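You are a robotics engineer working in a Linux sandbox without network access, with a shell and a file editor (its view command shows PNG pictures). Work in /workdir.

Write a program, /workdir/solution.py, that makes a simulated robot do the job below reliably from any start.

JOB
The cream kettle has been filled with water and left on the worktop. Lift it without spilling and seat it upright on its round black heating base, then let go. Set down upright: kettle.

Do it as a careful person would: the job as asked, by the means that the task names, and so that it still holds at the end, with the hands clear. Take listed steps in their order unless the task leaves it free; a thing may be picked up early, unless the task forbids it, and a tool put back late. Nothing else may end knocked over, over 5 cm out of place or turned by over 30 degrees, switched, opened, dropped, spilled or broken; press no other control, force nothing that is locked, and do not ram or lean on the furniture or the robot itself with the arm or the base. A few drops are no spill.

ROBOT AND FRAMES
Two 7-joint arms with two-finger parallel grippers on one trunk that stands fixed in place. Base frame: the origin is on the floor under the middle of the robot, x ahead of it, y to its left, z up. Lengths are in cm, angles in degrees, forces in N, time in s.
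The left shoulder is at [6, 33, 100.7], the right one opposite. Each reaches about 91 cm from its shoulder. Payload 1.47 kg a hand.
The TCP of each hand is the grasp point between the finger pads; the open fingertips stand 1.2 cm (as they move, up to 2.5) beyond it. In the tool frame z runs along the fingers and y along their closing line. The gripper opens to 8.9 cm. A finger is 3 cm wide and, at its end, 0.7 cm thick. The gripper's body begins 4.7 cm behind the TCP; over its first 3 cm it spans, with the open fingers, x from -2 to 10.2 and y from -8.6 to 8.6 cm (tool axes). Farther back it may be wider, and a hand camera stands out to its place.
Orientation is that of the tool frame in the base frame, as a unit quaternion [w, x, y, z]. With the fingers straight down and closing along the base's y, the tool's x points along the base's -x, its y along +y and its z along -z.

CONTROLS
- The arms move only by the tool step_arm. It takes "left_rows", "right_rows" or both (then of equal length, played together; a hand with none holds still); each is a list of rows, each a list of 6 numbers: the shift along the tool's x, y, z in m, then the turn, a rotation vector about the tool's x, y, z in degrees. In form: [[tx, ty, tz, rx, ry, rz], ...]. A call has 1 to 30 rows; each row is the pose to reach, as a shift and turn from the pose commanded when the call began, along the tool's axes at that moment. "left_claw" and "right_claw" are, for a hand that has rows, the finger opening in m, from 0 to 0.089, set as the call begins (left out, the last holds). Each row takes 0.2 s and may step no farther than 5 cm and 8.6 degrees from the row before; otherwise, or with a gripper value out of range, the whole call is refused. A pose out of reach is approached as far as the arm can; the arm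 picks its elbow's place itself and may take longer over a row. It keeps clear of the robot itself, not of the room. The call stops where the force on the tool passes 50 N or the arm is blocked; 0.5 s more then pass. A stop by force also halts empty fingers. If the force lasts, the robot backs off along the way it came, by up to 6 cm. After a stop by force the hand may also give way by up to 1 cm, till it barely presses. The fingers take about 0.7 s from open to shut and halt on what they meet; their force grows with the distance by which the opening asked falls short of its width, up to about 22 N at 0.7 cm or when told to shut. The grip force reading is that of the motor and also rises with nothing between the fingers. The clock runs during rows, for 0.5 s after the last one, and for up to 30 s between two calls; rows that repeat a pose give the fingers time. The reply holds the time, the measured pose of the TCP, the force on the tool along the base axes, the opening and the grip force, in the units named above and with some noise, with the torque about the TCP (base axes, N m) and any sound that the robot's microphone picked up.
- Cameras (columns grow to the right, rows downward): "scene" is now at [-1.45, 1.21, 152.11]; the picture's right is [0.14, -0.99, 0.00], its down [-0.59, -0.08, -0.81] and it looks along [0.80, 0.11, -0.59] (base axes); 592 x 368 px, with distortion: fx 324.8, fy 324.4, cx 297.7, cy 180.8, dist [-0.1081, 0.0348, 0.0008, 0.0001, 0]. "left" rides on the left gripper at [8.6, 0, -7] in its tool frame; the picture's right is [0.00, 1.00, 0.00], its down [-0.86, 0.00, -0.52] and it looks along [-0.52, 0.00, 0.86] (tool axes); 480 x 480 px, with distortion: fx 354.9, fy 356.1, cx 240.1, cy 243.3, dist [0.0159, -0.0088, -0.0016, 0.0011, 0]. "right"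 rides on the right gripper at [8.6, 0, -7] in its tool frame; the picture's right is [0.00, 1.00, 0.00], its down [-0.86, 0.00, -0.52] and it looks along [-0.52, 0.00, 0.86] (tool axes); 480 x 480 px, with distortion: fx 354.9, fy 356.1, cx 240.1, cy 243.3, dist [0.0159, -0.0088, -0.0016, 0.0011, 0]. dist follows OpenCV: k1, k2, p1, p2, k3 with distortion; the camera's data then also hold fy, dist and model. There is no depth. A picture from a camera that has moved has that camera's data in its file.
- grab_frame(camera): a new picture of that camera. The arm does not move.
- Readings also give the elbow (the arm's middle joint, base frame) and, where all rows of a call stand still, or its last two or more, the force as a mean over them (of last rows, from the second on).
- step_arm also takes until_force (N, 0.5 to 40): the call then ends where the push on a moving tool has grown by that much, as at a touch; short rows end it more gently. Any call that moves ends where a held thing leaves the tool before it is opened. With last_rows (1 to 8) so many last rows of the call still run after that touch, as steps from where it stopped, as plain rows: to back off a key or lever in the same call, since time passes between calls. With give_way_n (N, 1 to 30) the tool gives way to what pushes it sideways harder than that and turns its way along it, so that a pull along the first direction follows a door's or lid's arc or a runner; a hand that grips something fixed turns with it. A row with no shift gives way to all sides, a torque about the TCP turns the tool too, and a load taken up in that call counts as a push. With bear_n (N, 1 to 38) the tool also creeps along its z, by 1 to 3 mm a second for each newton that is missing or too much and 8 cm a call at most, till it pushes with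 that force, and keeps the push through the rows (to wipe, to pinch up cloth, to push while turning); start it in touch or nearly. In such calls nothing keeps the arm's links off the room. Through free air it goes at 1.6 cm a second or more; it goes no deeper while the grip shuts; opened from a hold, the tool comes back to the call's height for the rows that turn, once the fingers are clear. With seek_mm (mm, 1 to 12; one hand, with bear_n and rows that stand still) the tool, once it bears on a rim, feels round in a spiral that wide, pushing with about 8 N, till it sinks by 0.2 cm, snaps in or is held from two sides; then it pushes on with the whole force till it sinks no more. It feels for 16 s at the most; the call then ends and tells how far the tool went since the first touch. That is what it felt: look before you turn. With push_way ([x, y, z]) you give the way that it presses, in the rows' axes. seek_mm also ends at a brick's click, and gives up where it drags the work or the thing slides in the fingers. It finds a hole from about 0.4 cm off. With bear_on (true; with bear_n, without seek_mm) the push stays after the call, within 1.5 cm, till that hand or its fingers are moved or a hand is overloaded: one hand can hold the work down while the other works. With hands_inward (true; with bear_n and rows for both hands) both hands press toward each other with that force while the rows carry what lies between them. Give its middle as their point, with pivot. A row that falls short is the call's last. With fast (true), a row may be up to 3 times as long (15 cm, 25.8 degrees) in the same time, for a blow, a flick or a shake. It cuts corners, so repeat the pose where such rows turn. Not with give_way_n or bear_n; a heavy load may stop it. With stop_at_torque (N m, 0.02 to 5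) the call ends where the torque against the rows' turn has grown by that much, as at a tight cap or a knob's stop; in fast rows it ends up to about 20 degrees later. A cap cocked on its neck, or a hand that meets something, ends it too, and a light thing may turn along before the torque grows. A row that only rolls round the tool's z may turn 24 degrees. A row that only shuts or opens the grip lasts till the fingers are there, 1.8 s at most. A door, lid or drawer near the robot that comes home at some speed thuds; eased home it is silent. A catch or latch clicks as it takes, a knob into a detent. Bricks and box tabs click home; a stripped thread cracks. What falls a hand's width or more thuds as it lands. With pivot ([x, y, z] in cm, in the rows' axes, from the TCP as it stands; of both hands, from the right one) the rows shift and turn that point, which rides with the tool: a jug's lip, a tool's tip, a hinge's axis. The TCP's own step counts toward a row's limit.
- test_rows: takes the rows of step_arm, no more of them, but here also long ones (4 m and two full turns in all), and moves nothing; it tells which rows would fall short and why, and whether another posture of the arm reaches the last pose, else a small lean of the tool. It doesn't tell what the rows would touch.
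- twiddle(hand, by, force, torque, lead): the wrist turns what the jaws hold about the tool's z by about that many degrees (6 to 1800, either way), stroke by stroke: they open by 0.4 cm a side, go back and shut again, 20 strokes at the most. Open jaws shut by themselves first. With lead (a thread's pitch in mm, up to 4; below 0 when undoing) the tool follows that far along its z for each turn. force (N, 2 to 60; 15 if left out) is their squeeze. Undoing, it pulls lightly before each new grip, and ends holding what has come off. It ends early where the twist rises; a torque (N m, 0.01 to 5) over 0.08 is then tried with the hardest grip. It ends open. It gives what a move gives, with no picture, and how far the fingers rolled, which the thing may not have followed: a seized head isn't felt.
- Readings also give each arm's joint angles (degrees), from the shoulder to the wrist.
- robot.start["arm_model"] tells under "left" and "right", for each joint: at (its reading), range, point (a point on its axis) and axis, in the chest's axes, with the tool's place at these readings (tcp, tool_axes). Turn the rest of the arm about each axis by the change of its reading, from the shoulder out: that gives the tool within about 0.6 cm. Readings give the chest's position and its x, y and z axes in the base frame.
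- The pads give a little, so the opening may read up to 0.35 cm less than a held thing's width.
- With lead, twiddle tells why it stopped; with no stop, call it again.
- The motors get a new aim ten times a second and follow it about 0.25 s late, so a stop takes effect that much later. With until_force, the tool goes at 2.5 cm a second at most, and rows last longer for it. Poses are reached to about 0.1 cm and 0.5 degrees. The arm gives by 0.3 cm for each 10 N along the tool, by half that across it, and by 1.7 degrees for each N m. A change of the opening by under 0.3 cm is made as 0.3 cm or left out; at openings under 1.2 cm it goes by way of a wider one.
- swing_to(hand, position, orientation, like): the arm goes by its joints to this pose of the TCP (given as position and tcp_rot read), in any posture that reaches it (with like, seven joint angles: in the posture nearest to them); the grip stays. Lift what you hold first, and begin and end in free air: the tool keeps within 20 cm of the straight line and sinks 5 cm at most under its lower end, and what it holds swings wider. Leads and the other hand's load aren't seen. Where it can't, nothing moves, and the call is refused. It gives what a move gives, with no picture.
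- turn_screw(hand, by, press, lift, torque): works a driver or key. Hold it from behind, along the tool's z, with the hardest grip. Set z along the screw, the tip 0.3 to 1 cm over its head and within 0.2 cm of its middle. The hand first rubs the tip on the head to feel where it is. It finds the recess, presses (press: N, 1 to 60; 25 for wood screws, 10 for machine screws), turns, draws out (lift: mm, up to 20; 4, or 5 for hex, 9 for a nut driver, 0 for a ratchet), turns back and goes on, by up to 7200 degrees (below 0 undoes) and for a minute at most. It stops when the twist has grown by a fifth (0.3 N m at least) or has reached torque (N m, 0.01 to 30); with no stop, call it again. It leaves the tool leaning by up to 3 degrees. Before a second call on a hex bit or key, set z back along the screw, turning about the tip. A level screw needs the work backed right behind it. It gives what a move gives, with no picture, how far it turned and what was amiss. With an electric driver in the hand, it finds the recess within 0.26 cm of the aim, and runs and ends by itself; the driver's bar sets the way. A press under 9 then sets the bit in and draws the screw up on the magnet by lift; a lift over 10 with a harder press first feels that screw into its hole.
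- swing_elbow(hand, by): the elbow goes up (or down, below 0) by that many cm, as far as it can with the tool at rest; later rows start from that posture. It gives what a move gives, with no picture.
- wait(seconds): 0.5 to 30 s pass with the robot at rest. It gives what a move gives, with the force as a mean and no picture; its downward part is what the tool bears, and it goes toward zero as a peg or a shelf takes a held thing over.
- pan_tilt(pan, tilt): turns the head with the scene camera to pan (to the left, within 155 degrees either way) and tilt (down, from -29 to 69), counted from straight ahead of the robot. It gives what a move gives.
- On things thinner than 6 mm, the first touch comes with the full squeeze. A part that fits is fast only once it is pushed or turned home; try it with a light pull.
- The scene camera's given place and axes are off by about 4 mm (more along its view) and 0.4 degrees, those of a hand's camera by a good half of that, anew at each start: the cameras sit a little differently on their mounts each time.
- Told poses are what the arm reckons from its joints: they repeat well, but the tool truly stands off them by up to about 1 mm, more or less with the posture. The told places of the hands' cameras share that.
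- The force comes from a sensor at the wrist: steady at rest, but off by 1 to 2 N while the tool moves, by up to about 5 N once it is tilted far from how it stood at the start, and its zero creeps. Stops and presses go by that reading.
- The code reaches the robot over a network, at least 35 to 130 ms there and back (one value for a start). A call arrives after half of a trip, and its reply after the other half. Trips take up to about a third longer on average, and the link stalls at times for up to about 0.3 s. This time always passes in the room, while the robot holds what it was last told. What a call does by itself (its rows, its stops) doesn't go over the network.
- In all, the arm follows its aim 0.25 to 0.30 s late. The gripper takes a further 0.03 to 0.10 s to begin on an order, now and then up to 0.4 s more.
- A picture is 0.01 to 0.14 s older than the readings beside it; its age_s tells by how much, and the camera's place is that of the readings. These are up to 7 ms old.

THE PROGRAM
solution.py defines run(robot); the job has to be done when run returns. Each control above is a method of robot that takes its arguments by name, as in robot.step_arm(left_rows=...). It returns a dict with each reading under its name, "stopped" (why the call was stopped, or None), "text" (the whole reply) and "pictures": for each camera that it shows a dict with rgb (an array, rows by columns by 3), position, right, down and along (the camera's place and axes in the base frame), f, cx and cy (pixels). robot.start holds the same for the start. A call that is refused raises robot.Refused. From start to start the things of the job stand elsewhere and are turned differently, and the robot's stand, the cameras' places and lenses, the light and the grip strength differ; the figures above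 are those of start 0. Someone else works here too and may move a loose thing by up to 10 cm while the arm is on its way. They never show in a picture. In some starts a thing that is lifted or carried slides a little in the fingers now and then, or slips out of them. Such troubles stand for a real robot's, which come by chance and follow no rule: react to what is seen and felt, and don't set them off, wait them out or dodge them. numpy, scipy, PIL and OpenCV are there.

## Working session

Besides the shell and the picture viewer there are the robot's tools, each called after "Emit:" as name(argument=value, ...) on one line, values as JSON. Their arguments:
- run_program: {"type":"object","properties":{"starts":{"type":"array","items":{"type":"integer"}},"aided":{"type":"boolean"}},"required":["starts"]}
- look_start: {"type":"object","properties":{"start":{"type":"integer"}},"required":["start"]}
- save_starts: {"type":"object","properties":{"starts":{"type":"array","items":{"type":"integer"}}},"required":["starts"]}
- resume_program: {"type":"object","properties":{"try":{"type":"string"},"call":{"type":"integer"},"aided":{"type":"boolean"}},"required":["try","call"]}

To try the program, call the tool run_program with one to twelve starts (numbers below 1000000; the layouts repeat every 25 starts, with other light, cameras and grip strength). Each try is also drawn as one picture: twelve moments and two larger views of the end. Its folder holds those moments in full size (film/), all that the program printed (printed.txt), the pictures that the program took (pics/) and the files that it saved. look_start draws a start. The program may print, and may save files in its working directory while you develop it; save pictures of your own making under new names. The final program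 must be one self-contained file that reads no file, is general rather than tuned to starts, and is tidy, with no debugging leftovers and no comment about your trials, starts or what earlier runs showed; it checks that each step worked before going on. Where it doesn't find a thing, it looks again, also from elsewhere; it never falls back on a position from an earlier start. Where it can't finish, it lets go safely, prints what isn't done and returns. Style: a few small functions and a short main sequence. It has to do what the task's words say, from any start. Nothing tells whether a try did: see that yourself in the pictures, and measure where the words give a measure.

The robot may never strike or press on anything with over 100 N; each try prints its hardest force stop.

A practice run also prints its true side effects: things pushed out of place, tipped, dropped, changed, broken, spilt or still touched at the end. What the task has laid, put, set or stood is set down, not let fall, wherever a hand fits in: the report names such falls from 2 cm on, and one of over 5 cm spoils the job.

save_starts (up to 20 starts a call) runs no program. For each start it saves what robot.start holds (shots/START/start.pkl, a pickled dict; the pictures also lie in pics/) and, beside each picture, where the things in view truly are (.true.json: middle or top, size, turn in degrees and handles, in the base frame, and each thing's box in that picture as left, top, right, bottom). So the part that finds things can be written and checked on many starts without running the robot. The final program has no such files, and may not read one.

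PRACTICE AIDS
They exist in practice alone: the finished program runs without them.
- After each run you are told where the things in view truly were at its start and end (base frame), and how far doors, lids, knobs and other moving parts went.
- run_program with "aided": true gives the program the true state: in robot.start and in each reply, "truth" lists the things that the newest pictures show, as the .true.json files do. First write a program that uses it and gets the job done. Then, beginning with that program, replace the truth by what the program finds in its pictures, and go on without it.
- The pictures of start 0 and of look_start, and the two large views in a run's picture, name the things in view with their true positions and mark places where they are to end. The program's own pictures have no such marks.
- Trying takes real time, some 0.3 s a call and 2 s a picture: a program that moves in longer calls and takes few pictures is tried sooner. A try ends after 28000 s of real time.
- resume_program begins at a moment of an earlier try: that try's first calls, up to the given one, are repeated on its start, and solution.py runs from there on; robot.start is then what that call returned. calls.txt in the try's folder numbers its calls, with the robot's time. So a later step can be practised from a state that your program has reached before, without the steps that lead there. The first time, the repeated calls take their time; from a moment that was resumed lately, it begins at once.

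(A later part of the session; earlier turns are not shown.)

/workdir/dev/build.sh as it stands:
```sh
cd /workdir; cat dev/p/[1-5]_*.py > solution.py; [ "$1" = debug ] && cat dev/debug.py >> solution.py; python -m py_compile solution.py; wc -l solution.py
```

View /workdir/runs/023_start150/film.png

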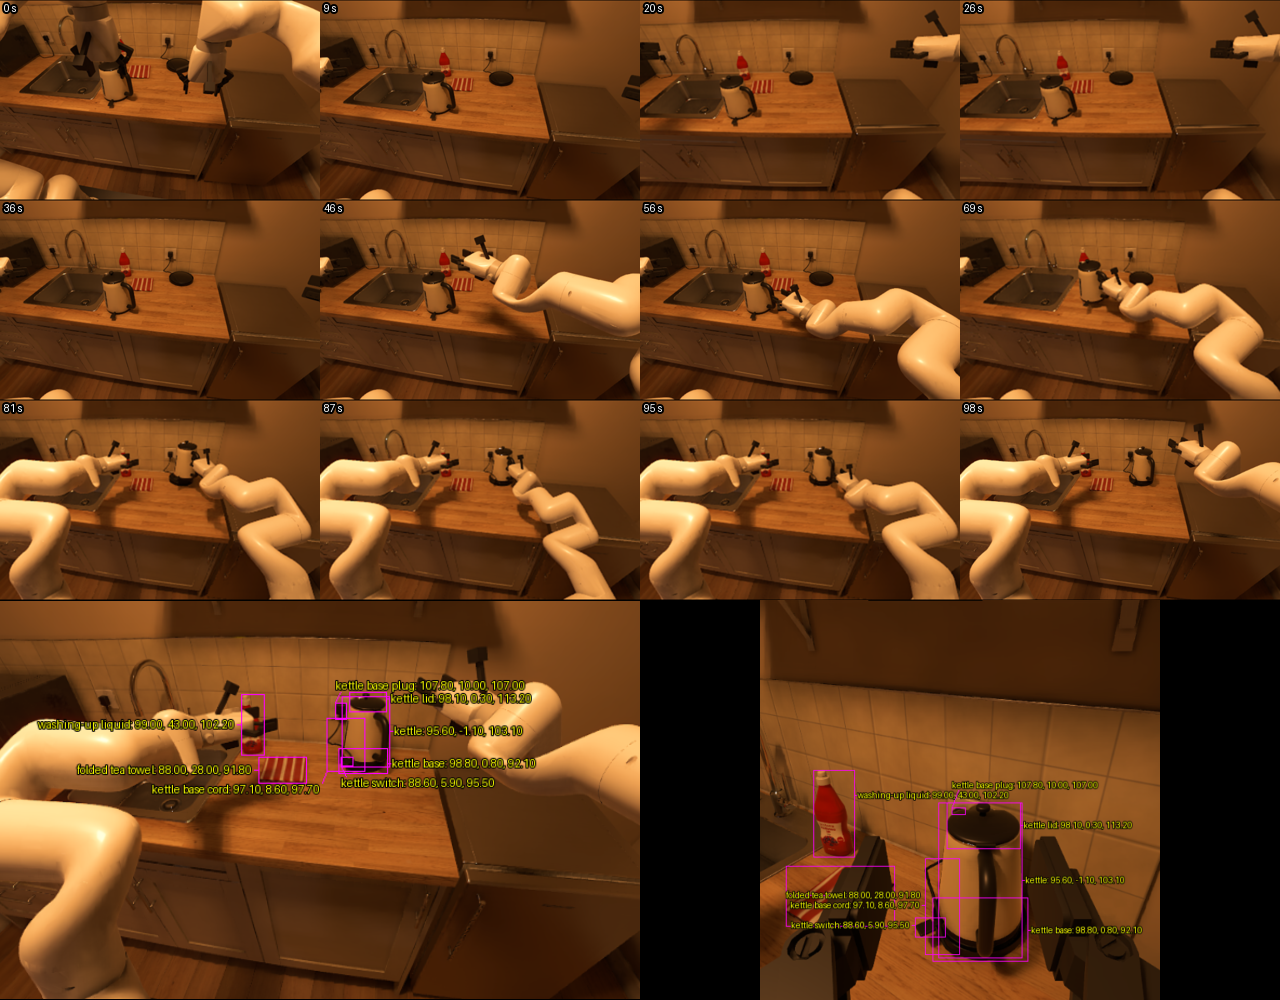

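```bash
cd /workdir && sh dev/build.sh && wc -l solution.py && cat -n solution.py | sed -n 1,330p
```

```text
651 solution.py
651 solution.py
     1	"""Lift the filled kettle and seat it on its heating base.
     2	
     3	One hand hooks into the handle from behind, so that the kettle hangs level, while the other hand's camera watches.
     4	A handle that points away from the arms is first turned round from above, with the kettle left standing.
     5	
     6	Lengths are in cm and angles in degrees. A pose is a hand's (position, rotation matrix). A place is a thing's
     7	(x, y, z of the middle of its foot, yaw, tilt about x, tilt about y); the kettle's yaw is the way its handle points.
     8	"""
     9	import cv2
    10	import numpy as np
    11	from scipy.ndimage import map_coordinates, maximum_filter
    12	from scipy.spatial.transform import Rotation
    13	
    14	UP = np.array([0., 0., 1.])
    15	SIDE = {'left': 1, 'right': -1}
    16	OTHER = {'left': 'right', 'right': 'left'}
    17	
    18	WORKTOP, WORKTOP_EDGE = 91., 46.         # the worktop's height and the x of its front edge
    19	WORKTOP_MIDDLE = 79., 10.
    20	KETTLE_HEIGHT, KETTLE_WEIGHT = 23., 14.  # cm, N
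    21	SEAT_HEIGHT, SEAT_PLAY = 1.6, .8         # the floor of the base's dish, and the kettle's play in it
    22	HOOK_RADIUS, HOOK_HEIGHT = 8.6, 15.      # the TCP in the handle, from the middle of the kettle's foot
    23	KETTLE_REACH = 97.3                      # from a shoulder to the axis of a kettle held at arm's length
    24	LINK_RADIUS, LEAST_BEND = 5.5, 30.       # the arm's thickness, and how near the elbow may come to straight
    25	SHOULDER_TORQUE = 48.                    # N m that the shoulder bears
    26	TRAVEL_HEIGHT, OPEN = 130., 6.           # a hand's height on its way, and its opening round the handle
    27	GOOD_WORTH, FAIR_WORTH = .55, .3         # a carry of this worth needs no turn of the handle, or no second turn
    28	SURE = .58                               # the share of its outline that a thing must show
    29	
    30	# Where to look from: the hands' x, their spread to the sides and their z, and the head's pan.
    31	VIEWPOINTS = (40, 48, 128, 8), (48, 42, 134, 0), (42, 34, 134, 16)
    32	# How far the kettle's place may lie from a first guess: on the worktop, on the base, in the hand.
    33	STANDING, RAISED, HANGING = [3, 3, .1, 15, .5, .5], [3, 3, .6, 15, 3, 3], [1, 1, .4, 5, 2, 2]
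    34	
    35	
    36	class Setback(Exception):
    37	    """A step did not work."""
    38	
    39	
    40	def check(condition, complaint):
    41	    if not condition:
    42	        raise Setback(complaint)
    43	
    44	
    45	# Geometry
    46	
    47	def unit(vectors):
    48	    return vectors / np.linalg.norm(vectors, axis=-1, keepdims=True)
    49	
    50	
    51	def heading(degrees):
    52	    angle = np.radians(degrees)
    53	    return np.stack([np.cos(angle), np.sin(angle), 0 * angle], -1)
    54	
    55	
    56	def bearing(origin, target):
    57	    return np.degrees(np.arctan2(target[1] - origin[1], target[0] - origin[0]))
    58	
    59	
    60	def apart(a, b):
    61	    return np.hypot(a[0] - b[0], a[1] - b[1])
    62	
    63	
    64	def wrap(degrees):
    65	    return (degrees + 180) % 360 - 180
    66	
    67	
    68	def attitude(place):
    69	    return Rotation.from_euler('zxy', place[..., 3:], degrees=True).as_matrix()
    70	
    71	
    72	def tool_frame(head, pitch):
    73	    """Fingers pointing along head and pitched down, with the camera on top."""
    74	    cos, sin = np.cos(np.radians(pitch)), np.sin(np.radians(pitch))
    75	    x, z = sin * heading(head) + cos * UP, cos * heading(head) - sin * UP
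    76	    return np.column_stack([x, np.cross(z, x), z])
    77	
    78	
    79	def steps(route, stride):
    80	    """Poses along the route, at most stride cm and twice as many degrees apart."""
    81	    for (start, frame), (end, end_frame) in zip(route, route[1:]):
    82	        turn = Rotation.from_matrix(frame.T @ end_frame).as_rotvec()
    83	        count = int(max(np.linalg.norm(end - start), np.degrees(np.linalg.norm(turn)) / 2) / stride) + 1
    84	        for part in np.arange(1, count + 1) / count:
    85	            yield start + part * (end - start), frame @ Rotation.from_rotvec(part * turn).as_matrix()
    86	
    87	
    88	# Seeing
    89	# A shape is a table of points on its dark-to-light outlines. Each row holds an anchor, the outline's tangent, the level
    90	# and upright half-axes of the rounding about the anchor, and the side (1 up, -1 down, 0 any) on which it shows.
    91	
    92	def ring(radius, height, side, span=180, dark_inside=True, dome=0.):
    93	    return [[*(heading(angle) * radius * (not dome) + height * UP), *heading(angle + (90 if dark_inside else -90)),
    94	             radius * bool(dome), dome, side] for angle in np.arange(3. - span, span, 6)]
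    95	
    96	
    97	def tube(corners, radius):
    98	    line = np.insert(corners, 1, 0, 1)
    99	    return [[*(a + part * (b - a)), *(way * (b - a)), radius, radius, 0] for a, b in zip(line, line[1:])
   100	            for part in np.linspace(0, 1, round(np.linalg.norm(b - a) / .8), endpoint=False) for way in (1, -1)]
   101	
   102	
   103	FOOT = ring(7.7, 1.7, 1, dark_inside=False)
   104	LID = ring(5.8, 19.55, -1, 132) + ring(5.8, 20.15, 1, 132, dome=.65)
   105	LOOP = tube([(7, 18), (9.4, 18.2), (10.7, 17.8), (11.9, 16.4), (12.45, 7.4), (12.1, 6), (10.9, 4.8), (8.4, 4.05)], 1.1)
   106	BODY, HANDLE, KETTLE = np.array(FOOT + LID), np.array(LOOP), np.array(FOOT + LID + LOOP)
   107	BASE = np.array(ring(9, 2.3, 1) + ring(9, .3, -1))
   108	
   109	
   110	def project(picture, points):
   111	    """The rows and columns at which the points appear."""
   112	    x, y, depth = np.moveaxis((points - picture['position']) @ picture['axes'].T, -1, 0)
   113	    x, y = np.clip(np.array([x, y]) / np.maximum(depth, 1e-3), -1.6, 1.6)
   114	    k1, k2, p1, p2, k3 = picture['dist']
   115	    r2 = x * x + y * y
   116	    gain = 1 + r2 * (k1 + r2 * (k2 + r2 * k3))
   117	    return np.stack([picture['cy'] + picture['fy'] * (y * gain + 2 * p2 * x * y + p1 * (r2 + 2 * y * y)),
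   118	                     picture['cx'] + picture['f'] * (x * gain + 2 * p1 * x * y + p2 * (r2 + 2 * x * x))])
   119	
   120	
   121	def develop(picture):
   122	    """Adds the camera's axes and a smooth brightness image, in which wood and cream are light."""
   123	    brightness = cv2.GaussianBlur(picture['rgb'].astype(np.float32) @ np.float32([.6, .3, .1]), (0, 0), .7) + 6
   124	    return dict(picture, brightness=brightness, position=np.array(picture['position']),
   125	                axes=np.array([picture['right'], picture['down'], picture['along']]))
   126	
   127	
   128	def brightness_at(picture, points):
   129	    return map_coordinates(picture['brightness'], project(picture, points), order=1, mode='nearest')
   130	
   131	
   132	def behind_kettle(points, eye, kettle):
   133	    """Which points the kettle's tapering body hides from the eye."""
   134	    ray, start = eye - points, points - kettle[..., None, :3]
   135	    nearest = -np.sum(start[..., :2] * ray[..., :2], -1) / np.sum(ray[..., :2] ** 2, -1)
   136	    spot = start + np.clip(np.minimum(nearest, (20.5 - start[..., 2]) / ray[..., 2]), 0, 1)[..., None] * ray
   137	    return (np.hypot(spot[..., 0], spot[..., 1]) < 8.1 - .08 * spot[..., 2]) & (spot[..., 2] > -.5)
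   138	
   139	
   140	def outline(shape, places, picture, kettle):
   141	    """The shape's outline points at these places, their directions from dark to light, and which of them are in view."""
   142	    turn, eye, axes = attitude(places).swapaxes(-1, -2), picture['position'], shape[:, [6, 6, 7]]
   143	    anchors = points = shape[:, :3] @ turn + places[..., None, :3]
   144	    for _ in range(2):
   145	        normals = unit(np.cross(shape[:, 3:6] @ turn, eye - points))
   146	        points = anchors + axes * unit(axes * normals + 1e-9)
   147	    row, column = project(picture, points)
   148	    rows, columns = picture['brightness'].shape
   149	    seen = (normals[..., 2] * shape[:, 8] >= 0) & (np.minimum(row, column) > 4) & (row < rows - 5) & (column < columns - 5)
   150	    on_body = (shape[:, 8] != 0) & (places is kettle)
   151	    return points, normals, seen & (on_body | ~behind_kettle(points, eye, kettle))
   152	
   153	
   154	def contrast(shape, places, picture, kettle):
   155	    """How sharply the picture goes from dark to light across the shape's outlines at each place."""
   156	    points, normals, seen = outline(shape, places, picture, kettle)
   157	    dark = np.minimum(brightness_at(picture, points - .4 * normals), brightness_at(picture, points - 1.1 * normals))
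   158	    step = np.log(brightness_at(picture, points + 1.2 * normals) / dark)
   159	    return np.sum(np.clip(step, -.3, 1) * seen, -1) / np.maximum(seen.sum(-1), len(shape) / 4)
   160	
   161	
   162	def search(shape, pictures, height, kettle=None):
   163	    """The place over the worktop at which the shape's outlines stand out most; not where a kettle is in the way."""
   164	    grid = np.stack(np.meshgrid(np.arange(48., 106), np.arange(-36., 60), height, 0, 0, 0), -1)
   165	    places = grid.reshape(-1, 6)
   166	    scores = [contrast(shape[::3], places, picture, places if kettle is None else kettle) for picture in pictures]
   167	    total = sum(score + maximum_filter(score.reshape(grid.shape[:2]), 3).ravel() for score in scores)
   168	    if kettle is not None and kettle[2] == WORKTOP:
   169	        total[apart(places.T, kettle) < 13] = -np.inf
   170	    return places[np.argmax(total)]
   171	
   172	
   173	def edge_offsets(picture, points, normals, reach):
   174	    """How far along its normal each point's edge lies, whether that edge is clear, and a pixel's size there."""
   175	    pixel = np.linalg.norm(points - picture['position'], axis=1) / picture['f']
   176	    offsets = np.linspace(-1, 1, 41) * (reach + 4 * pixel[:, None])
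   177	    profile = brightness_at(picture, points[:, None] + offsets[..., None] * normals[:, None])
   178	    rise, between = np.maximum(np.diff(profile), 0), (offsets[:, 1:] + offsets[:, :-1]) / 2
   179	    peak = np.argmax(rise / np.sqrt(profile[:, 1:]) * np.exp(-(between / offsets[:, :1]) ** 2), 1)
   180	    near = np.abs(between - between[np.arange(len(peak)), peak, None]) < 2.5 * pixel[:, None]
   181	    offset = np.average(between, 1, near * rise ** 2 + 1e-9)
   182	    dark, light = (brightness_at(picture, points + (offset + side * 2.5 * pixel)[:, None] * normals) for side in (-1, 1))
   183	    return offset, light > 1.35 * dark, pixel
   184	
   185	
   186	def fit(pictures, kettle, base, kettle_spread):
   187	    """Kettle and base fitted to the edges near them, and for each the share of its outline that its best picture shows.
   188	
   189	    The cameras' small mounting errors are fitted along, so that they cancel between the two things.
   190	    """
   191	    spread = np.vstack([kettle_spread, [3, 3, .2, 1, 1, 1], np.tile(.3, (len(pictures), 6))])
   192	    change = np.zeros_like(spread)
   193	    for reach in (2, 1.6, 1.2, .8, .5, .3, .2, .2):
   194	        places = list(change[:2] + [kettle, base])
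   195	        rows, misses, support = [np.diag(1 / spread.ravel())], [-(change / spread).ravel()], [0, 0]
   196	        for camera, picture in enumerate(pictures, 2):
   197	            picture = dict(picture, position=picture['position'] + change[camera, :3],
   198	                           axes=picture['axes'] @ attitude(change[camera]).T)
   199	            for thing, shape in enumerate((KETTLE, BASE)):
   200	                points, normals, seen = outline(shape, places[thing], picture, places[0])
   201	                offset, clear, pixel = edge_offsets(picture, points, normals, reach)
   202	                rates = np.zeros((len(points), *spread.shape))
   203	                for index, centre, sign in ((thing, places[thing][:3], 1), (camera, picture['position'], -1)):
   204	                    rates[:, index] = sign * np.hstack([normals, np.radians(np.cross(points - centre, normals)[:, [2, 0, 1]])])
   205	                weight = (seen & clear) / (.2 + 2 * pixel + reach / 2) / np.sqrt(1 + (offset / (reach / 2 + pixel)) ** 4)
   206	                rows.append(rates.reshape(len(points), -1) * weight[:, None])
   207	                misses.append(offset * weight)
   208	                hits = np.sum(seen & clear & (np.abs(offset) < .15 + pixel))
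   209	                support[thing] = max(support[thing], hits / max(seen.sum(), len(shape) / 4))
   210	        change += np.linalg.lstsq(np.vstack(rows), np.concatenate(misses), rcond=None)[0].reshape(-1, 6)
   211	    return *(change[:2] + [kettle, base]), support
   212	
   213	
   214	def find_kettle(pictures, height):
   215	    """The kettle's rough place: first its body, then the way its handle points."""
   216	    kettle = search(BODY, pictures, height)
   217	    turned = kettle + np.arange(0, 360, 3)[:, None] * np.eye(6)[3]
   218	    return turned[np.argmax(sum(contrast(HANDLE, turned, picture, kettle) for picture in pictures))]
   219	
   220	
   221	# Planning
   222	
   223	class Arm:
   224	    """The kinematics of one arm, for many postures q at a time."""
   225	
   226	    def __init__(self, start, hand):
   227	        model, chest = start['arm_model'][hand], np.array(start['chest position'])
   228	        self.zero, self.limits = np.array(model['at']), np.array(model['range'])
   229	        self.points, self.tcp = np.array(model['point']) + chest, np.array(model['tcp']) + chest
   230	        self.axes = np.array(model['axis']) / np.linalg.norm(model['axis'], axis=1)[:, None]
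   231	        self.frame = Rotation.from_matrix(np.transpose(model['tool_axes'])).as_matrix()
   232	        self.shoulder, self.mirror = self.points[0], self.axes[0, 2]
   233	
   234	    def forward(self, q):
   235	        """The TCP, the tool's frame, and each joint's point and axis."""
   236	        turned, shift, points, axes = np.tile(np.eye(3), (len(q), 1, 1)), np.zeros((len(q), 3)), [], []
   237	        for point, axis, angle in zip(self.points, self.axes, np.radians(q - self.zero).T):
   238	            points.append(turned @ point + shift)
   239	            axes.append(turned @ axis)
   240	            turned = turned @ Rotation.from_rotvec(angle[:, None] * axis).as_matrix()
   241	            shift = points[-1] - turned @ point
   242	        return turned @ self.tcp + shift, turned @ self.frame, np.stack(points, 1), np.stack(axes, 1)
   243	
   244	    def solve(self, q, pose, rounds):
   245	        """The postures nearest to q that reach the pose, and by how much they miss it."""
   246	        for _ in range(rounds):
   247	            tcp, frame, points, axes = self.forward(q)
   248	            miss = np.hstack([pose[0] - tcp, 25 * Rotation.from_matrix(pose[1] @ frame.swapaxes(1, 2)).as_rotvec()])
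   249	            rates = np.concatenate([np.cross(axes, tcp[:, None] - points), 25 * axes], 2)
   250	            step = (rates @ np.linalg.solve(rates.swapaxes(1, 2) @ rates + .5 * np.eye(6), miss[..., None]))[..., 0]
   251	            q = np.clip(q + np.degrees(step / np.maximum(1, np.abs(step).max(1, keepdims=True) / .4)), *self.limits.T)
   252	        return q, np.linalg.norm(miss, axis=1)
   253	
   254	    def balls(self, q):
   255	        """The middles of balls that fill the elbow, the forearm, the wrist and, with the last three, the hand."""
   256	        tcp, frame, points, axes = self.forward(q)
   257	        elbow = [points[:, 3] + side * axes[:, 3] for side in (-4.5, 4.5)]
   258	        forearm = [points[:, 4] - back * self.mirror * axes[:, 4] for back in (10, 18, 26)]
   259	        wrist = [points[:, 4] + side * axes[:, 5] for side in (-4, 4)]
   260	        hand = [tcp + frame @ spot for spot in ([0, 0, -24], [0, 0, -17], [6, 0, -9], [0, 3, -3], [0, -3, -3])]
   261	        return np.stack(elbow + forearm + wrist + hand, 1)
   262	
   263	    def strain(self, q):
   264	        """The torque on the shoulder's lifting joint with the kettle in the hand, in N m."""
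   265	        tcp, frame, points, axes = self.forward(q)
   266	        upper_arm, forearm = self.mirror * axes[:, 2], self.mirror * axes[:, 4]
   267	        weights = [(18.3, points[:, 1] + 12.9 * upper_arm), (16.1, points[:, 3] - .8 * upper_arm),
   268	                   (16.9, points[:, 4] - 22.7 * forearm), (15, points[:, 4] - 2.3 * forearm),
   269	                   (21, tcp - 16.2 * frame[..., 2]), (KETTLE_WEIGHT, tcp + 8.6 * frame[..., 2])]
   270	        moment = sum(weight * np.cross(spot - points[:, 1], UP) for weight, spot in weights) / 100
   271	        return np.abs(np.sum(moment * axes[:, 1], 1))
   272	
   273	
   274	def clearance(balls, top, obstacles):
   275	    """How far the balls keep from the robot's other parts and from all on the worktop up to the height top."""
   276	    room = np.hypot(np.maximum(WORKTOP_EDGE - balls[..., 0], 0), np.maximum(balls[..., 2] - top, 0))
   277	    robot = np.linalg.norm(balls[..., None, :] - obstacles, axis=-1).min(-1) - LINK_RADIUS
   278	    return np.minimum(room, robot).min(-1) - LINK_RADIUS
   279	
   280	
   281	def follow(arm, q, route, top, obstacles):
   282	    """Where the postures end along the route, and their margins on it: 1 is ample, 0 is none."""
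   283	    margin = np.ones(len(q))
   284	    for pose in steps(route, 3):
   285	        moved, miss = arm.solve(q, pose, 4)
   286	        free = np.minimum(moved - arm.limits[:, 0], arm.limits[:, 1] - moved).min(1)
   287	        clear = clearance(arm.balls(moved)[:, :-3], top, obstacles)
   288	        bend, jump = moved[:, 3] - LEAST_BEND, np.abs(moved - q).max(1)
   289	        margin = np.min([margin, free / 20, clear / 5, bend / 10, 2 - jump / 20, 2 - miss / .1], 0)
   290	        q = moved
   291	    return q, margin
   292	
   293	
   294	def postures(rig, hand, pose):
   295	    """Postures that reach the pose with the upper arm raised and the wrist unflipped, and that the arm can swing to."""
   296	    arm, now, obstacles = rig.arms[hand], rig.read(hand, 'joint angles'), rig.obstacles(hand)
   297	    seeds = rig.chance.uniform([-140, -45, -140, 30, -170, 0, -170], [140, 45, 140, 150, 170, 130, 170], (200, 7))
   298	    q, miss = arm.solve(np.vstack([now, seeds]), pose, 30)
   299	    usable = (miss < .05) & (np.abs(q[:, 1]) < 48) & (q[:, 5] > 0)
   300	    for part in np.linspace(.1, 1, 10):
   301	        usable &= clearance(arm.balls(now + part * (q - now)), WORKTOP + KETTLE_HEIGHT, obstacles) > 0
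   302	    return q[usable]
   303	
   304	
   305	def plan(rig, hand, route, top=WORKTOP, laden=False):
   306	    """The worth of the route for this hand, on the scale of its margins, and the best posture to begin it in."""
   307	    arm, now, q = rig.arms[hand], rig.read(hand, 'joint angles'), postures(rig, hand, route[0])
   308	    if not len(q):
   309	        return -np.inf, now
   310	    end, worth = follow(arm, q, [route[0], *route], top, rig.obstacles(hand))
   311	    worth -= np.abs(q - now).mean(1) / 1000 + laden * np.maximum(arm.strain(end) - SHOULDER_TORQUE, 0) / 10
   312	    return worth.max(), q[worth.argmax()]
   313	
   314	
   315	def hook_pose(foot, head, back=0., up=0.):
   316	    """The hand in the handle of a kettle that stands at foot, or back and up from there."""
   317	    return foot[:3] - (HOOK_RADIUS + back) * heading(head) + (HOOK_HEIGHT + up) * UP, tool_frame(head, -6)
   318	
   319	
   320	def hook_route(kettle):
   321	    """Down behind the handle, then level into it."""
   322	    return [hook_pose(kettle, kettle[3] + 180, back, up) for back, up in ((12, 21), (10, 8), (9, 0), (0, 0))]
   323	
   324	
   325	def carry_route(kettle, base, shoulder, slant):
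   326	    """Low over the worktop, then higher to pass over the base's cord, and with the last pose down over the base."""
   327	    away, start = bearing(shoulder, base), np.array([*kettle[:2], WORKTOP])
   328	    goal = np.array([*shoulder[:2], WORKTOP]) + min(apart(shoulder, base), KETTLE_REACH) * heading(away)
   329	    hover, turn = goal - 5.5 * heading(away), wrap(away + slant - kettle[3] - 180)
   330	    route = [hook_pose(start + part * (hover - start), kettle[3] + 180 + part * turn, up=up)
```

```bash
cd /workdir && cat -n solution.py | sed -n 330,700p
```

```text
   330	    route = [hook_pose(start + part * (hover - start), kettle[3] + 180 + part * turn, up=up)
   331	             for part, up in zip(np.linspace(0, 1, 6), (4, 4, 5, 7, 8, 8))]
   332	    return route + [hook_pose(goal, away + slant, up=3.5)]
   333	
   334	
   335	def turn_route(kettle, angle, shoulder):
   336	    """Down onto the handle's top bar, round the kettle's axis and up again, the fingers slanting away from the shoulder."""
   337	    away, bars = heading(bearing(shoulder, kettle)), heading(kettle[3] + np.linspace(0, angle, int(abs(angle) / 10) + 2))
   338	    along, grips = .5 * away - .866 * UP, []
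   339	    camera_fits_over_lid = np.all(bars @ away < -.35)
   340	    for bar in bars:
   341	        across = np.cross(along, -bar if camera_fits_over_lid else bar)
   342	        across /= np.linalg.norm(across)
   343	        grips.append((kettle[:3] + 9.8 * bar + 18.4 * UP, np.column_stack([np.cross(across, along), across, along])))
   344	    ways = (-8 * along, -8 * along + 11 * UP - (apart(shoulder, kettle) - 52) * .6 * away)
   345	    entry, leave = ([(position + way, frame) for way in ways] for position, frame in (grips[0], grips[-1]))
   346	    return entry[::-1] + grips + leave
   347	
   348	
   349	def plan_carry(rig, kettle, base):
   350	    """The worth of the best way to take the kettle as it stands to the base, its hand, and its slant at the base."""
   351	    beyond = {hand: max(apart(arm.shoulder, base) - KETTLE_REACH, 0) for hand, arm in rig.arms.items()}
   352	    options = []
   353	    for hand in (hand for hand in SIDE if beyond[hand] < beyond[OTHER[hand]] + .8):
   354	        for slant in -SIDE[hand] * np.array([7, 12, 20]):
   355	            carry = carry_route(kettle, base, rig.arms[hand].shoulder, slant)
   356	            options.append((plan(rig, hand, hook_route(kettle) + carry, laden=True)[0], hand, slant))
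   357	    return max(options)
   358	
   359	
   360	def plan_turn(rig, kettle, base):
   361	    """The hand and the angle that turn the handle to where it can be hooked, or at least towards there."""
   362	    angles = np.arange(-180, 180, 15)
   363	    worth = np.array([max(plan_carry(rig, kettle + [0, 0, 0, angle, 0, 0], base)[0], -1) for angle in angles])
   364	    check(worth.max() > 0, 'no arm reaches both the kettle and the base')
   365	    best = angles[np.argmax(2 * worth + np.roll(worth, 1) + np.roll(worth, -1) - np.abs(angles) / 300)]
   366	    for angle in (best, best - 360 * np.sign(best), best / 2, best / 4):
   367	        worth = {hand: plan(rig, hand, turn_route(kettle, angle, arm.shoulder), WORKTOP + 20)[0] for hand, arm in rig.arms.items()}
   368	        hand = max(worth, key=worth.get)
   369	        if worth[hand] > .5:
   370	            return hand, angle
   371	    raise Setback('no arm can turn the handle')
   372	
   373	
   374	# Moving
   375	
   376	class Rig:
   377	    """The robot with its newest readings."""
   378	
   379	    def __init__(self, robot):
   380	        self.robot, self.state, self.chance = robot, dict(robot.start), np.random.default_rng(0)
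   381	        self.arms = {hand: Arm(robot.start, hand) for hand in SIDE}
   382	        self.force_zero = dict.fromkeys(SIDE, 0.)
   383	
   384	    def call(self, control, **arguments):
   385	        try:
   386	            self.state.update(getattr(self.robot, control)(**arguments))
   387	        except self.robot.Refused as refusal:
   388	            raise Setback(f'{control} was refused: {refusal}')
   389	        return self.state
   390	
   391	    def read(self, hand, name):
   392	        return np.array(self.state[f'{hand}_{name}'])
   393	
   394	    def pose(self, hand):
   395	        return self.read(hand, 'position'), Rotation.from_quat(np.roll(self.read(hand, 'tcp_rot'), -1)).as_matrix()
   396	
   397	    def tare(self, hand):
   398	        self.force_zero[hand] = self.read(hand, 'contact_force')[2]
   399	
   400	    def load(self, hand):
   401	        """The weight that the hand has taken up since it was tared."""
   402	        return self.force_zero[hand] - self.read(hand, 'contact_force')[2]
   403	
   404	    def obstacles(self, hand):
   405	        """Balls that fill the other arm and the trunk."""
   406	        other = self.arms[OTHER[hand]]
   407	        balls = other.balls(self.read(OTHER[hand], 'joint angles')[None])[0]
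   408	        return np.vstack([balls, np.linspace(other.shoulder, balls[:2].mean(0), 4), np.linspace(80 * UP, 150 * UP, 8)])
   409	
   410	    def margin(self, hand, route, top=WORKTOP):
   411	        """The margin with which the arm can follow the route from its present posture."""
   412	        posture = self.read(hand, 'joint angles')[None]
   413	        return follow(self.arms[hand], posture, [self.pose(hand), *route], top, self.obstacles(hand))[1][0]
   414	
   415	    def look(self, *cameras):
   416	        return [develop(self.call('grab_frame', camera=camera)['pictures'][camera]) for camera in cameras]
   417	
   418	    def grip(self, hand, opening):
   419	        """Drives the fingers to the opening, and tells the gap at which they halt."""
   420	        self.call('step_arm', **{f'{hand}_rows': [[0.] * 6] * 4, f'{hand}_claw': opening / 100})
   421	        return self.read(hand, 'finger_gap')
   422	
   423	    def move(self, hand, route, stride=2., **options):
   424	        """Follows the route, and tells whether the hand got to its end without a stop."""
   425	        poses = list(steps([self.pose(hand), *route], stride))
   426	        for first in range(0, len(poses), 30):
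   427	            position, frame = self.pose(hand)
   428	            rows = [[*(p - position) @ frame / 100, *Rotation.from_matrix(frame.T @ f).as_rotvec(degrees=True)]
   429	                    for p, f in poses[first:first + 30]]
   430	            if self.call('step_arm', **{f'{hand}_rows': np.array(rows).tolist()}, **options)['stopped']:
   431	                return False
   432	        return True
   433	
   434	    def shift(self, hand, by, stride=2., **options):
   435	        position, frame = self.pose(hand)
   436	        return self.move(hand, [(position + by, frame)], stride, **options)
   437	
   438	    def swing(self, hand, route, top=WORKTOP, laden=False):
   439	        """Brings the hand to the start of the route, in a posture from which it can follow it."""
   440	        position, frame = route[0]
   441	        for _ in range(3):
   442	            worth, posture = plan(self, hand, route, top, laden)
   443	            check(worth > 0, f'the {hand} arm has no safe way')
   444	            try:
   445	                self.call('swing_to', hand=hand, position=position.tolist(), like=posture.tolist(),
   446	                          orientation=np.roll(Rotation.from_matrix(frame).as_quat(), 1).tolist())
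   447	            except Setback:
   448	                check(self.margin(hand, route[:1], WORKTOP + KETTLE_HEIGHT) > 0, f'the {hand} arm has no safe way')
   449	                self.move(hand, route[:1], 4)
   450	            check(not self.state['stopped'], f'the {hand} arm was stopped on its way')
   451	            if self.margin(hand, route, top) > .25:
   452	                return
   453	        raise Setback(f'the {hand} arm did not take a fit posture')
   454	
   455	
   456	# The job
   457	
   458	def rise(rig, hand):
   459	    """Takes the hand up and a little towards its shoulder."""
   460	    position, shoulder = rig.pose(hand)[0], rig.arms[hand].shoulder
   461	    rig.shift(hand, np.array([*.2 * (shoulder - position)[:2], TRAVEL_HEIGHT - position[2]]), 3)
   462	    check(rig.pose(hand)[0][2] > TRAVEL_HEIGHT - 8, f'the {hand} hand could not rise')
   463	
   464	
   465	def locate(rig):
   466	    """The standing kettle and the base, as all three cameras show them."""
   467	    pictures = rig.look('scene', 'left', 'right')
   468	    for height, leeway in ((WORKTOP + SEAT_HEIGHT, RAISED), (WORKTOP, STANDING)):
   469	        kettle = find_kettle(pictures, height)
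   470	        kettle, base, support = fit(pictures, kettle, search(BASE, pictures, WORKTOP, kettle), leeway)
   471	        if kettle[2] > WORKTOP + SEAT_HEIGHT / 2:
   472	            break
   473	    check(min(support) > SURE, 'the kettle and its base are not both in sight')
   474	    return kettle, base
   475	
   476	
   477	def lookout(hand, x, spread, z):
   478	    """A pose at the side of the worktop from which the hand's camera overlooks it."""
   479	    position = np.array([x, WORKTOP_MIDDLE[1] + spread * SIDE[hand], z])
   480	    return position, tool_frame(bearing(position, WORKTOP_MIDDLE), z - 120)
   481	
   482	
   483	def survey(rig):
   484	    """Finds kettle and base with the hands at the sides of the worktop, and from other places if that fails."""
   485	    for *spot, pan in VIEWPOINTS:
   486	        poses = {hand: lookout(hand, *spot) for hand in SIDE}
   487	        astray = [hand for hand in SIDE if np.linalg.norm(rig.pose(hand)[0] - poses[hand][0]) > 1]
   488	        for hand in astray:
   489	            rise(rig, hand)
   490	        for hand in astray:
   491	            rig.swing(hand, [poses[hand]])
   492	        rig.call('pan_tilt', pan=pan, tilt=38)
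   493	        try:
   494	            return locate(rig)
   495	        except Setback as setback:
   496	            print(f'Looking again: {setback}.')
   497	    raise Setback('the kettle and its base were not found')
   498	
   499	
   500	def confirm(rig, kettle, base):
   501	    """The kettle's place as seen from close by, provided that it still stands there."""
   502	    now, _, support = fit(rig.look('scene', 'left', 'right'), kettle, base, STANDING)
   503	    check(support[0] > SURE and apart(now, kettle) < 2 and abs(wrap(now[3] - kettle[3])) < 8, 'the kettle has moved')
   504	    return now
   505	
   506	
   507	def is_seated(kettle, base):
   508	    return apart(kettle, base) < SEAT_PLAY and 1 < kettle[2] - WORKTOP < 3 and np.hypot(*kettle[4:]) < 8
   509	
   510	
   511	def set_down(rig, hand):
   512	    """Lowers the hand till it no longer bears the kettle."""
   513	    if rig.load(hand) > 9:
   514	        rig.shift(hand, -9 * UP, .3, until_force=float(rig.load(hand) - 4))
   515	    for _ in range(15):
   516	        if rig.load(hand) < 3:
   517	            break
   518	        rig.shift(hand, -.05 * rig.load(hand) * UP)
   519	
   520	
   521	def let_go(rig, hand):
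   522	    """Sets down what the hand bears, opens it and draws it back."""
   523	    set_down(rig, hand)
   524	    check(rig.grip(hand, OPEN) > OPEN - 1, 'the fingers did not open')
   525	    check(rig.shift(hand, -9 * rig.pose(hand)[1][:, 2]), 'the hand could not draw back')
   526	
   527	
   528	def turn_handle(rig, kettle, base):
   529	    """Turns the standing kettle by the top bar of its handle."""
   530	    hand, angle = plan_turn(rig, kettle, base)
   531	    route = turn_route(kettle, angle, rig.arms[hand].shoulder)
   532	    rig.swing(hand, route, WORKTOP + 20)
   533	    rig.grip(hand, OPEN)
   534	    check(rig.move(hand, route[1:2], 1, until_force=5), 'the hand touched something over the kettle')
   535	    shift = confirm(rig, kettle, base)[:3] - kettle[:3]
   536	    route = [(position + shift, frame) for position, frame in route]
   537	    rig.tare(hand)
   538	    try:
   539	        check(rig.move(hand, route[1:3], 1, until_force=5), 'the fingers touched something over the handle')
   540	        check(1.8 < rig.grip(hand, 0) < 3.5, 'the fingers missed the handle')
   541	        check(rig.move(hand, route[3:-2], 1.5), 'the kettle could not be turned')
   542	    finally:
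   543	        let_go(rig, hand)
   544	
   545	
   546	def hook(rig, hand, kettle):
   547	    """Feels for the handle with the palm and shuts the fingers behind it."""
   548	    head = kettle[3] + 180
   549	    check(rig.move(hand, [hook_pose(kettle, head, back) for back in (9, 2)], 1, until_force=3), 'the fingers touched something')
   550	    check(not rig.move(hand, [hook_pose(kettle, head, -1.5)], .2, until_force=3), 'the handle was not felt')
   551	    rig.shift(hand, -.2 * heading(head))
   552	    check(.7 < rig.grip(hand, 0) < 1.6, 'the fingers did not shut behind the handle')
   553	
   554	
   555	def holds_kettle(rig, hand):
   556	    return rig.load(hand) > .6 * KETTLE_WEIGHT and .7 < rig.read(hand, 'finger_gap') < 2
   557	
   558	
   559	def watch_base(rig, hand, base):
   560	    """The hanging kettle and the base, as the free hand sees them from close by."""
   561	    watcher, (position, frame) = OTHER[hand], rig.pose(hand)
   562	    head = bearing([0, 0], frame[:, 2])
   563	    kettle = np.array([*position + HOOK_RADIUS * heading(head) - HOOK_HEIGHT * UP, head + 180, 0, 0])
   564	    for swerve, height in ((25, 118), (10, 124), (35, 124)):
   565	        side = bearing(base, rig.arms[watcher].shoulder) - swerve * SIDE[watcher]
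   566	        pose = np.array([*base[:2], height]) + 38 * heading(side), tool_frame(side + 180, height - 113)
   567	        if rig.margin(watcher, [pose]) > 0:
   568	            check(rig.move(watcher, [pose], 4), 'the free hand was stopped')
   569	        pictures = rig.look(watcher, 'scene')
   570	        *places, support = fit(pictures, kettle, search(BASE, pictures, WORKTOP, kettle), HANGING)
   571	        if min(support) > SURE:
   572	            return places
   573	    raise Setback('the kettle and its base were not seen together')
   574	
   575	
   576	def reach_out(rig, hand, by, stride):
   577	    """Shifts the hand, stopping a little short where the arm would be overstretched."""
   578	    position, frame = rig.pose(hand)
   579	    outward = heading(bearing(rig.arms[hand].shoulder, position))
   580	    goals = (position + by - short * outward for short in np.arange(0, 3, .15))
   581	    goal = next((goal for goal in goals if rig.margin(hand, [(goal, frame)]) > .25), None)
   582	    check(goal is not None, 'the base is out of reach')
   583	    rig.move(hand, [(goal, frame)], stride)
   584	    check(apart(rig.pose(hand)[0], goal) < 1.5, 'the hand did not get over the base')
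   585	
   586	
   587	def carry(rig, hand, route, base):
   588	    """Brings the kettle just over the base, or else back to where it stood."""
   589	    passed = []
   590	    try:
   591	        for pose in route[:-1]:
   592	            check(rig.move(hand, [pose], 2 if passed else .7), 'the carrying hand was stopped')
   593	            check(holds_kettle(rig, hand), 'the kettle does not hang fast')
   594	            passed.append(pose)
   595	        kettle, base = watch_base(rig, hand, base)
   596	        reach_out(rig, hand, base[:3] + 4.5 * UP - kettle[:3], 1)
   597	    except Setback:
   598	        if rig.load(hand) > KETTLE_WEIGHT / 2:
   599	            rig.move(hand, passed[::-1])
   600	        raise
   601	
   602	
   603	def seat(rig, hand):
   604	    """Sets the kettle down, and moves it over till it stands in the middle of the base."""
   605	    for _ in range(3):
   606	        set_down(rig, hand)
   607	        kettle, base = locate(rig)
   608	        if is_seated(kettle, base):
   609	            return
   610	        rig.shift(hand, 1.5 * UP, .5)
   611	        reach_out(rig, hand, (base - kettle)[:3] * [1, 1, 0], .5)
   612	
   613	
   614	def fetch(rig, hand, slant, kettle, base):
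   615	    """Takes the kettle by its handle to the base and leaves it there."""
   616	    shoulder = rig.arms[hand].shoulder
   617	    rig.swing(hand, hook_route(kettle) + carry_route(kettle, base, shoulder, slant), laden=True)
   618	    rig.grip(hand, OPEN)
   619	    kettle = confirm(rig, kettle, base)
   620	    check(rig.move(hand, hook_route(kettle)[1:3], 1, until_force=5), 'the hand touched something behind the kettle')
   621	    kettle = confirm(rig, kettle, base)
   622	    rig.tare(hand)
   623	    try:
   624	        hook(rig, hand, kettle)
   625	        kettle[:2] = (rig.pose(hand)[0] - HOOK_RADIUS * heading(kettle[3]))[:2]
   626	        carry(rig, hand, carry_route(kettle, base, shoulder, slant), base)
   627	        seat(rig, hand)
   628	    finally:
   629	        let_go(rig, hand)
   630	    rise(rig, hand)
   631	
   632	
   633	def run(robot):
   634	    rig, turning, trouble = Rig(robot), False, 'it was not reached'
   635	    for _ in range(8):
   636	        try:
   637	            kettle, base = survey(rig)
   638	            if not is_seated(kettle, base):
   639	                worth, hand, slant = plan_carry(rig, kettle, base)
   640	                turning = worth < (FAIR_WORTH if turning else GOOD_WORTH)
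   641	                if turning:
   642	                    turn_handle(rig, kettle, base)
   643	                    continue
   644	                fetch(rig, hand, slant, kettle, base)
   645	                check(is_seated(*locate(rig)), 'the kettle is not in the middle of its base')
   646	            print('Done: the kettle stands on its base.')
   647	            return
   648	        except Setback as setback:
   649	            trouble = setback
   650	            print(f'Setback: {trouble}.')
   651	    print(f'Not done: the kettle is not seated on its base ({trouble}).')
```

```bash
cd /workdir && cat dev/build.sh dev/debug.py dev/inject.py dev/sweep.py; ls dev runs runs/023*
```

```text
cd /workdir; cat dev/p/[1-5]_*.py > solution.py; [ "$1" = debug ] && cat dev/debug.py >> solution.py; python -m py_compile solution.py; wc -l solution.py


import pickle,sys
def true_places(truth):
    d={x['name']:x for x in truth}; out={}
    if 'kettle' in d:
        from scipy.optimize import least_squares
        k=d['kettle']; l=d.get('kettle lid'); c=np.array(k['centre'])
        p=np.array([*(c-2.8*heading(k['yaw'])-9.8*UP),k['yaw'],0,0.])
        if l and k['tilt']>0:
            def f(v):
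                q=np.array([*v[:3],k['yaw'],*v[3:]]); R=attitude(q)
                return np.r_[v[:3]+R@[2.8,0,9.8]-c,v[:3]+R@[0,0,19.9]-l['centre']]
            v=least_squares(f,[*p[:3],0,0]).x; p=np.array([*v[:3],k['yaw'],*v[3:]])
        elif l: p[:2]=(p[:2]+l['centre'][:2])/2
        out['kettle']=p
    if 'kettle base' in d:
        b=d['kettle base']; out['base']=np.array([*b['centre'][:2],b['centre'][2]-1.1,0,0,0.]); out['btilt']=b['tilt']
    return out
LOG=[]; T={}; OUT=open('trace.txt','w')
def say(*a): print(*a,file=OUT,flush=True)
def r1(v): return np.round(np.array(v,float),1).tolist()
def callers(): 
    f=sys._getframe(2); n=[]
    while f and f.f_code.co_name!='run':
        if not f.f_code.co_name.startswith(('_','<')): n.append(f.f_code.co_name)
        f=f.f_back
    return '/'.join(n[::-1])
_call=Rig.call
def _c(self,control,**a):
    try: r=_call(self,control,**a)
    except Setback as e: say('REFUSED',e); raise
    if control=='grab_frame' and 'truth' in r: T.update(true_places(r['truth']))
    if control in('step_arm','swing_to'):
        h=a.get('hand') or ('left' if 'left_rows' in a else 'right'); p,R=self.pose(h)
        fk=self.arms[h].forward(self.read(h,'joint angles')[None])[0][0]-p
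        say(f"{r['time']} {callers()} {h} p={r1(p)} hd={bearing([0,0],R[:,2]):.0f} F={r[h+'_contact_force']} load={self.load(h):.1f} gap={r[h+'_finger_gap']} q={np.round(r[h+'_joint angles']).astype(int).tolist()} fk={np.linalg.norm(fk):.2f}",(r['stopped'] or '')[:70])
    return r
Rig.call=_c
_fit=fit
def fit(pictures,kettle,base,spread):
    k,b,s=_fit(pictures,kettle,base,spread); tag=callers()
    say('   SEE',tag,'k',r1(k),'b',r1(b[:3]),'sup',np.round(s,2).tolist(),'off',np.round((k-b)[:3],2).tolist())
    if T: say('   TRUE k',r1(T['kettle']),'b',r1(T['base'][:3]),'off',np.round((T['kettle']-T['base'])[:3],2).tolist())
    LOG.append(dict(tag=tag,cams=['scene' if p['rgb'].shape[1]>500 else 'hand' for p in pictures],pics=[{k:v for k,v in p.items() if k!='brightness'} for p in pictures],truth=dict(T),guess=(kettle.copy(),base.copy(),spread),found=(k.copy(),b.copy(),s)))
    return k,b,s
_plan_carry=plan_carry
def plan_carry(*a):
    r=_plan_carry(*a)
    if sys._getframe(1).f_code.co_name=='run' or 'plan_turn' not in callers(): say('   PLAN',r)
    return r
_plan_turn=plan_turn
def plan_turn(*a):
    r=_plan_turn(*a); say('   TURN',r); return r
_check=check
def check(c,m):
    if not c: say('   FAILED',m)
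    _check(c,m)
_run=run
def run(robot):
    try: _run(robot)
    finally: pickle.dump(LOG,open('log.pkl','wb'))
LAY={0:(64,36,243),1:(62,32,293),2:(65,29,78),3:(56,22,38),4:(66,15,200),5:(58,12,322),6:(59,8,18),7:(66,-11,260),8:(60,19,274),9:(64,40,217),10:(62,22,185),11:(60,17,313),12:(60,27,244),13:(61,24,87),14:(57,27,58),15:(60,38,215),16:(59,28,240),17:(59,3,13),18:(57,16,295),19:(63,12,269)}
FAULT={}
ST={'lay':None,'done':False,'legs':0}
def fault(kind):
    f=FAULT.get(ST['lay'])
    return f[1] if f and f[0]==kind and not ST['done'] else None
_survey=survey
def survey(rig):
    k,b=_survey(rig)
    if ST['lay'] is None:
        ST['lay']=min(LAY,key=lambda l:apart(LAY[l],k)+abs(wrap(LAY[l][2]-k[3]))/3); print('fault',ST['lay'],FAULT.get(ST['lay']))
    if (f:=fault('kettle')): k[:2]+=f; ST['done']=True
    if (f:=fault('base')): b[:2]+=f
    return k,b
_watch=watch_base
def watch_base(*a):
    k,b=_watch(*a)
    if (f:=fault('aim')): b[:2]+=f; ST['done']=True
    if fault('base'): ST['done']=True
    return k,b
_holds=holds_kettle
def holds_kettle(rig,hand):
    ST['legs']+=1
    if fault('drop')==ST['legs']: ST['done']=True; rig.grip(hand,4.5)
    return _holds(rig,hand)
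import pickle,time,sys
for f in ('1_geo','3_plan'): exec(open(f'/workdir/dev/p/{f}.py').read())
st=pickle.load(open('/workdir/shots/12/start.pkl','rb'))
class Rig:
    def __init__(s,st):
        s.arms={h:Arm(st,h) for h in SIDE}; s.q={h:np.array(st[h+'_joint angles']) for h in SIDE}
    chance=np.random.default_rng(0)
    def read(s,h,n): return s.q[h]
    def obstacles(s,h):
        o=s.arms[OTHER[h]]; b=o.balls(s.q[OTHER[h]][None])[0]
        return np.vstack([b,np.linspace(o.shoulder,b[:2].mean(0),4),np.linspace([0,0,80],[0,0,150],8)])
def watch_pose(h): return np.array([40,10+48*SIDE[h],128.]),tool_frame(-51*SIDE[h],8)
def ready(st):
    rig=Rig(st)
    for h in SIDE:
        p=np.array(st[h+'_position']); R=Rotation.from_quat(np.roll(st[h+'_tcp_rot'],-1)).as_matrix()
        rig.q[h]=follow(rig.arms[h],rig.q[h][None],[(p,R),(np.array([min(p[0],32),p[1],130]),R)],91,rig.obstacles(h))[0][0]
    for h in SIDE:
        w,q=plan(rig,h,[watch_pose(h)]); rig.q[h]=q
        if __name__=='__main__': print(h,round(w,2),q.round(),end=' | ')
    return rig
if __name__=='__main__':
    for s in range(20):
        ready(pickle.load(open(f'/workdir/shots/{s}/start.pkl','rb'))); print()
    exec(open('/workdir/dev/plan.py').read().split('def shoulder_load')[1].join(['def shoulder_load','']))
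    a=Arm(st,'right'); q=np.random.default_rng(1).uniform([-100,30,-120,10,-170,-60,-170],[100,80,120,50,170,130,170],(8,7))
    print(a.strain(q).round(1),shoulder_load(a,q)[0].round(1))
dev:
base.py
brief.py
build.sh
calib.py
debug.py
draw.py
e1.py
e10.py
e11.py
e2.py
e3.py
e4.py
e5.py
e6.py
e7.py
e8.py
e9.py
ends.py
geo.py
inject.py
kin.py
lib.py
logs.py
p
p_v1
p_v2
plan.py
show.sh
sweep.py
sweep2.py
sweep3.py
sweep4.py
sweep5.py
sweep6.py
vis.py

runs:
002_start0
003_start10
004_start10
005_start10
006_start1
007_start6
008_start6
009_start12
010_start7
011_start10
011_start6
012_start0
012_start1
012_start2
012_start3
012_start4
012_start5
012_start7
012_start8
012_start9
013_start0
013_start1
013_start10
013_start11
013_start12
013_start14
013_start16
013_start18
013_start19
013_start2
013_start5
014_start1
015_start8
016_start0
016_start1
016_start10
016_start2
017_start36
017_start37
017_start38
017_start39
017_start40
017_start41
017_start42
017_start43
017_start44
018_start50
018_start53
018_start54
018_start55
018_start56
018_start57
018_start58
018_start59
018_start61
018_start63
018_start67
018_start69
019_start75
019_start76
019_start77
019_start79
019_start81
019_start85
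019_start86
019_start87
019_start89
019_start90
019_start91
019_start93
020_start100
020_start102
020_start103
020_start105
020_start107
020_start108
020_start109
020_start111
020_start113
020_start116
020_start117
020_start119
021_start125
021_start128
021_start129
021_start130
021_start132
021_start133
021_start135
021_start137
021_start138
021_start142
021_start143
021_start144
022_start10005
022_start1003
022_start11009
022_start12015
022_start2007
022_start3012
022_start4019
022_start5008
022_start6014
022_start7001
022_start8010
022_start9017
023_start150
023_start157
023_start159
023_start167

runs/023_start150:
calls.txt
film
film.png
log.pkl
pics
printed.txt
solution.py
trace.txt

runs/023_start157:
calls.txt
film
film.png
log.pkl
pics
printed.txt
solution.py
trace.txt

runs/023_start159:
calls.txt
film
film.png
log.pkl
pics
printed.txt
solution.py
trace.txt

runs/023_start167:
calls.txt
film
film.png
log.pkl
pics
printed.txt
solution.py
trace.txt
```

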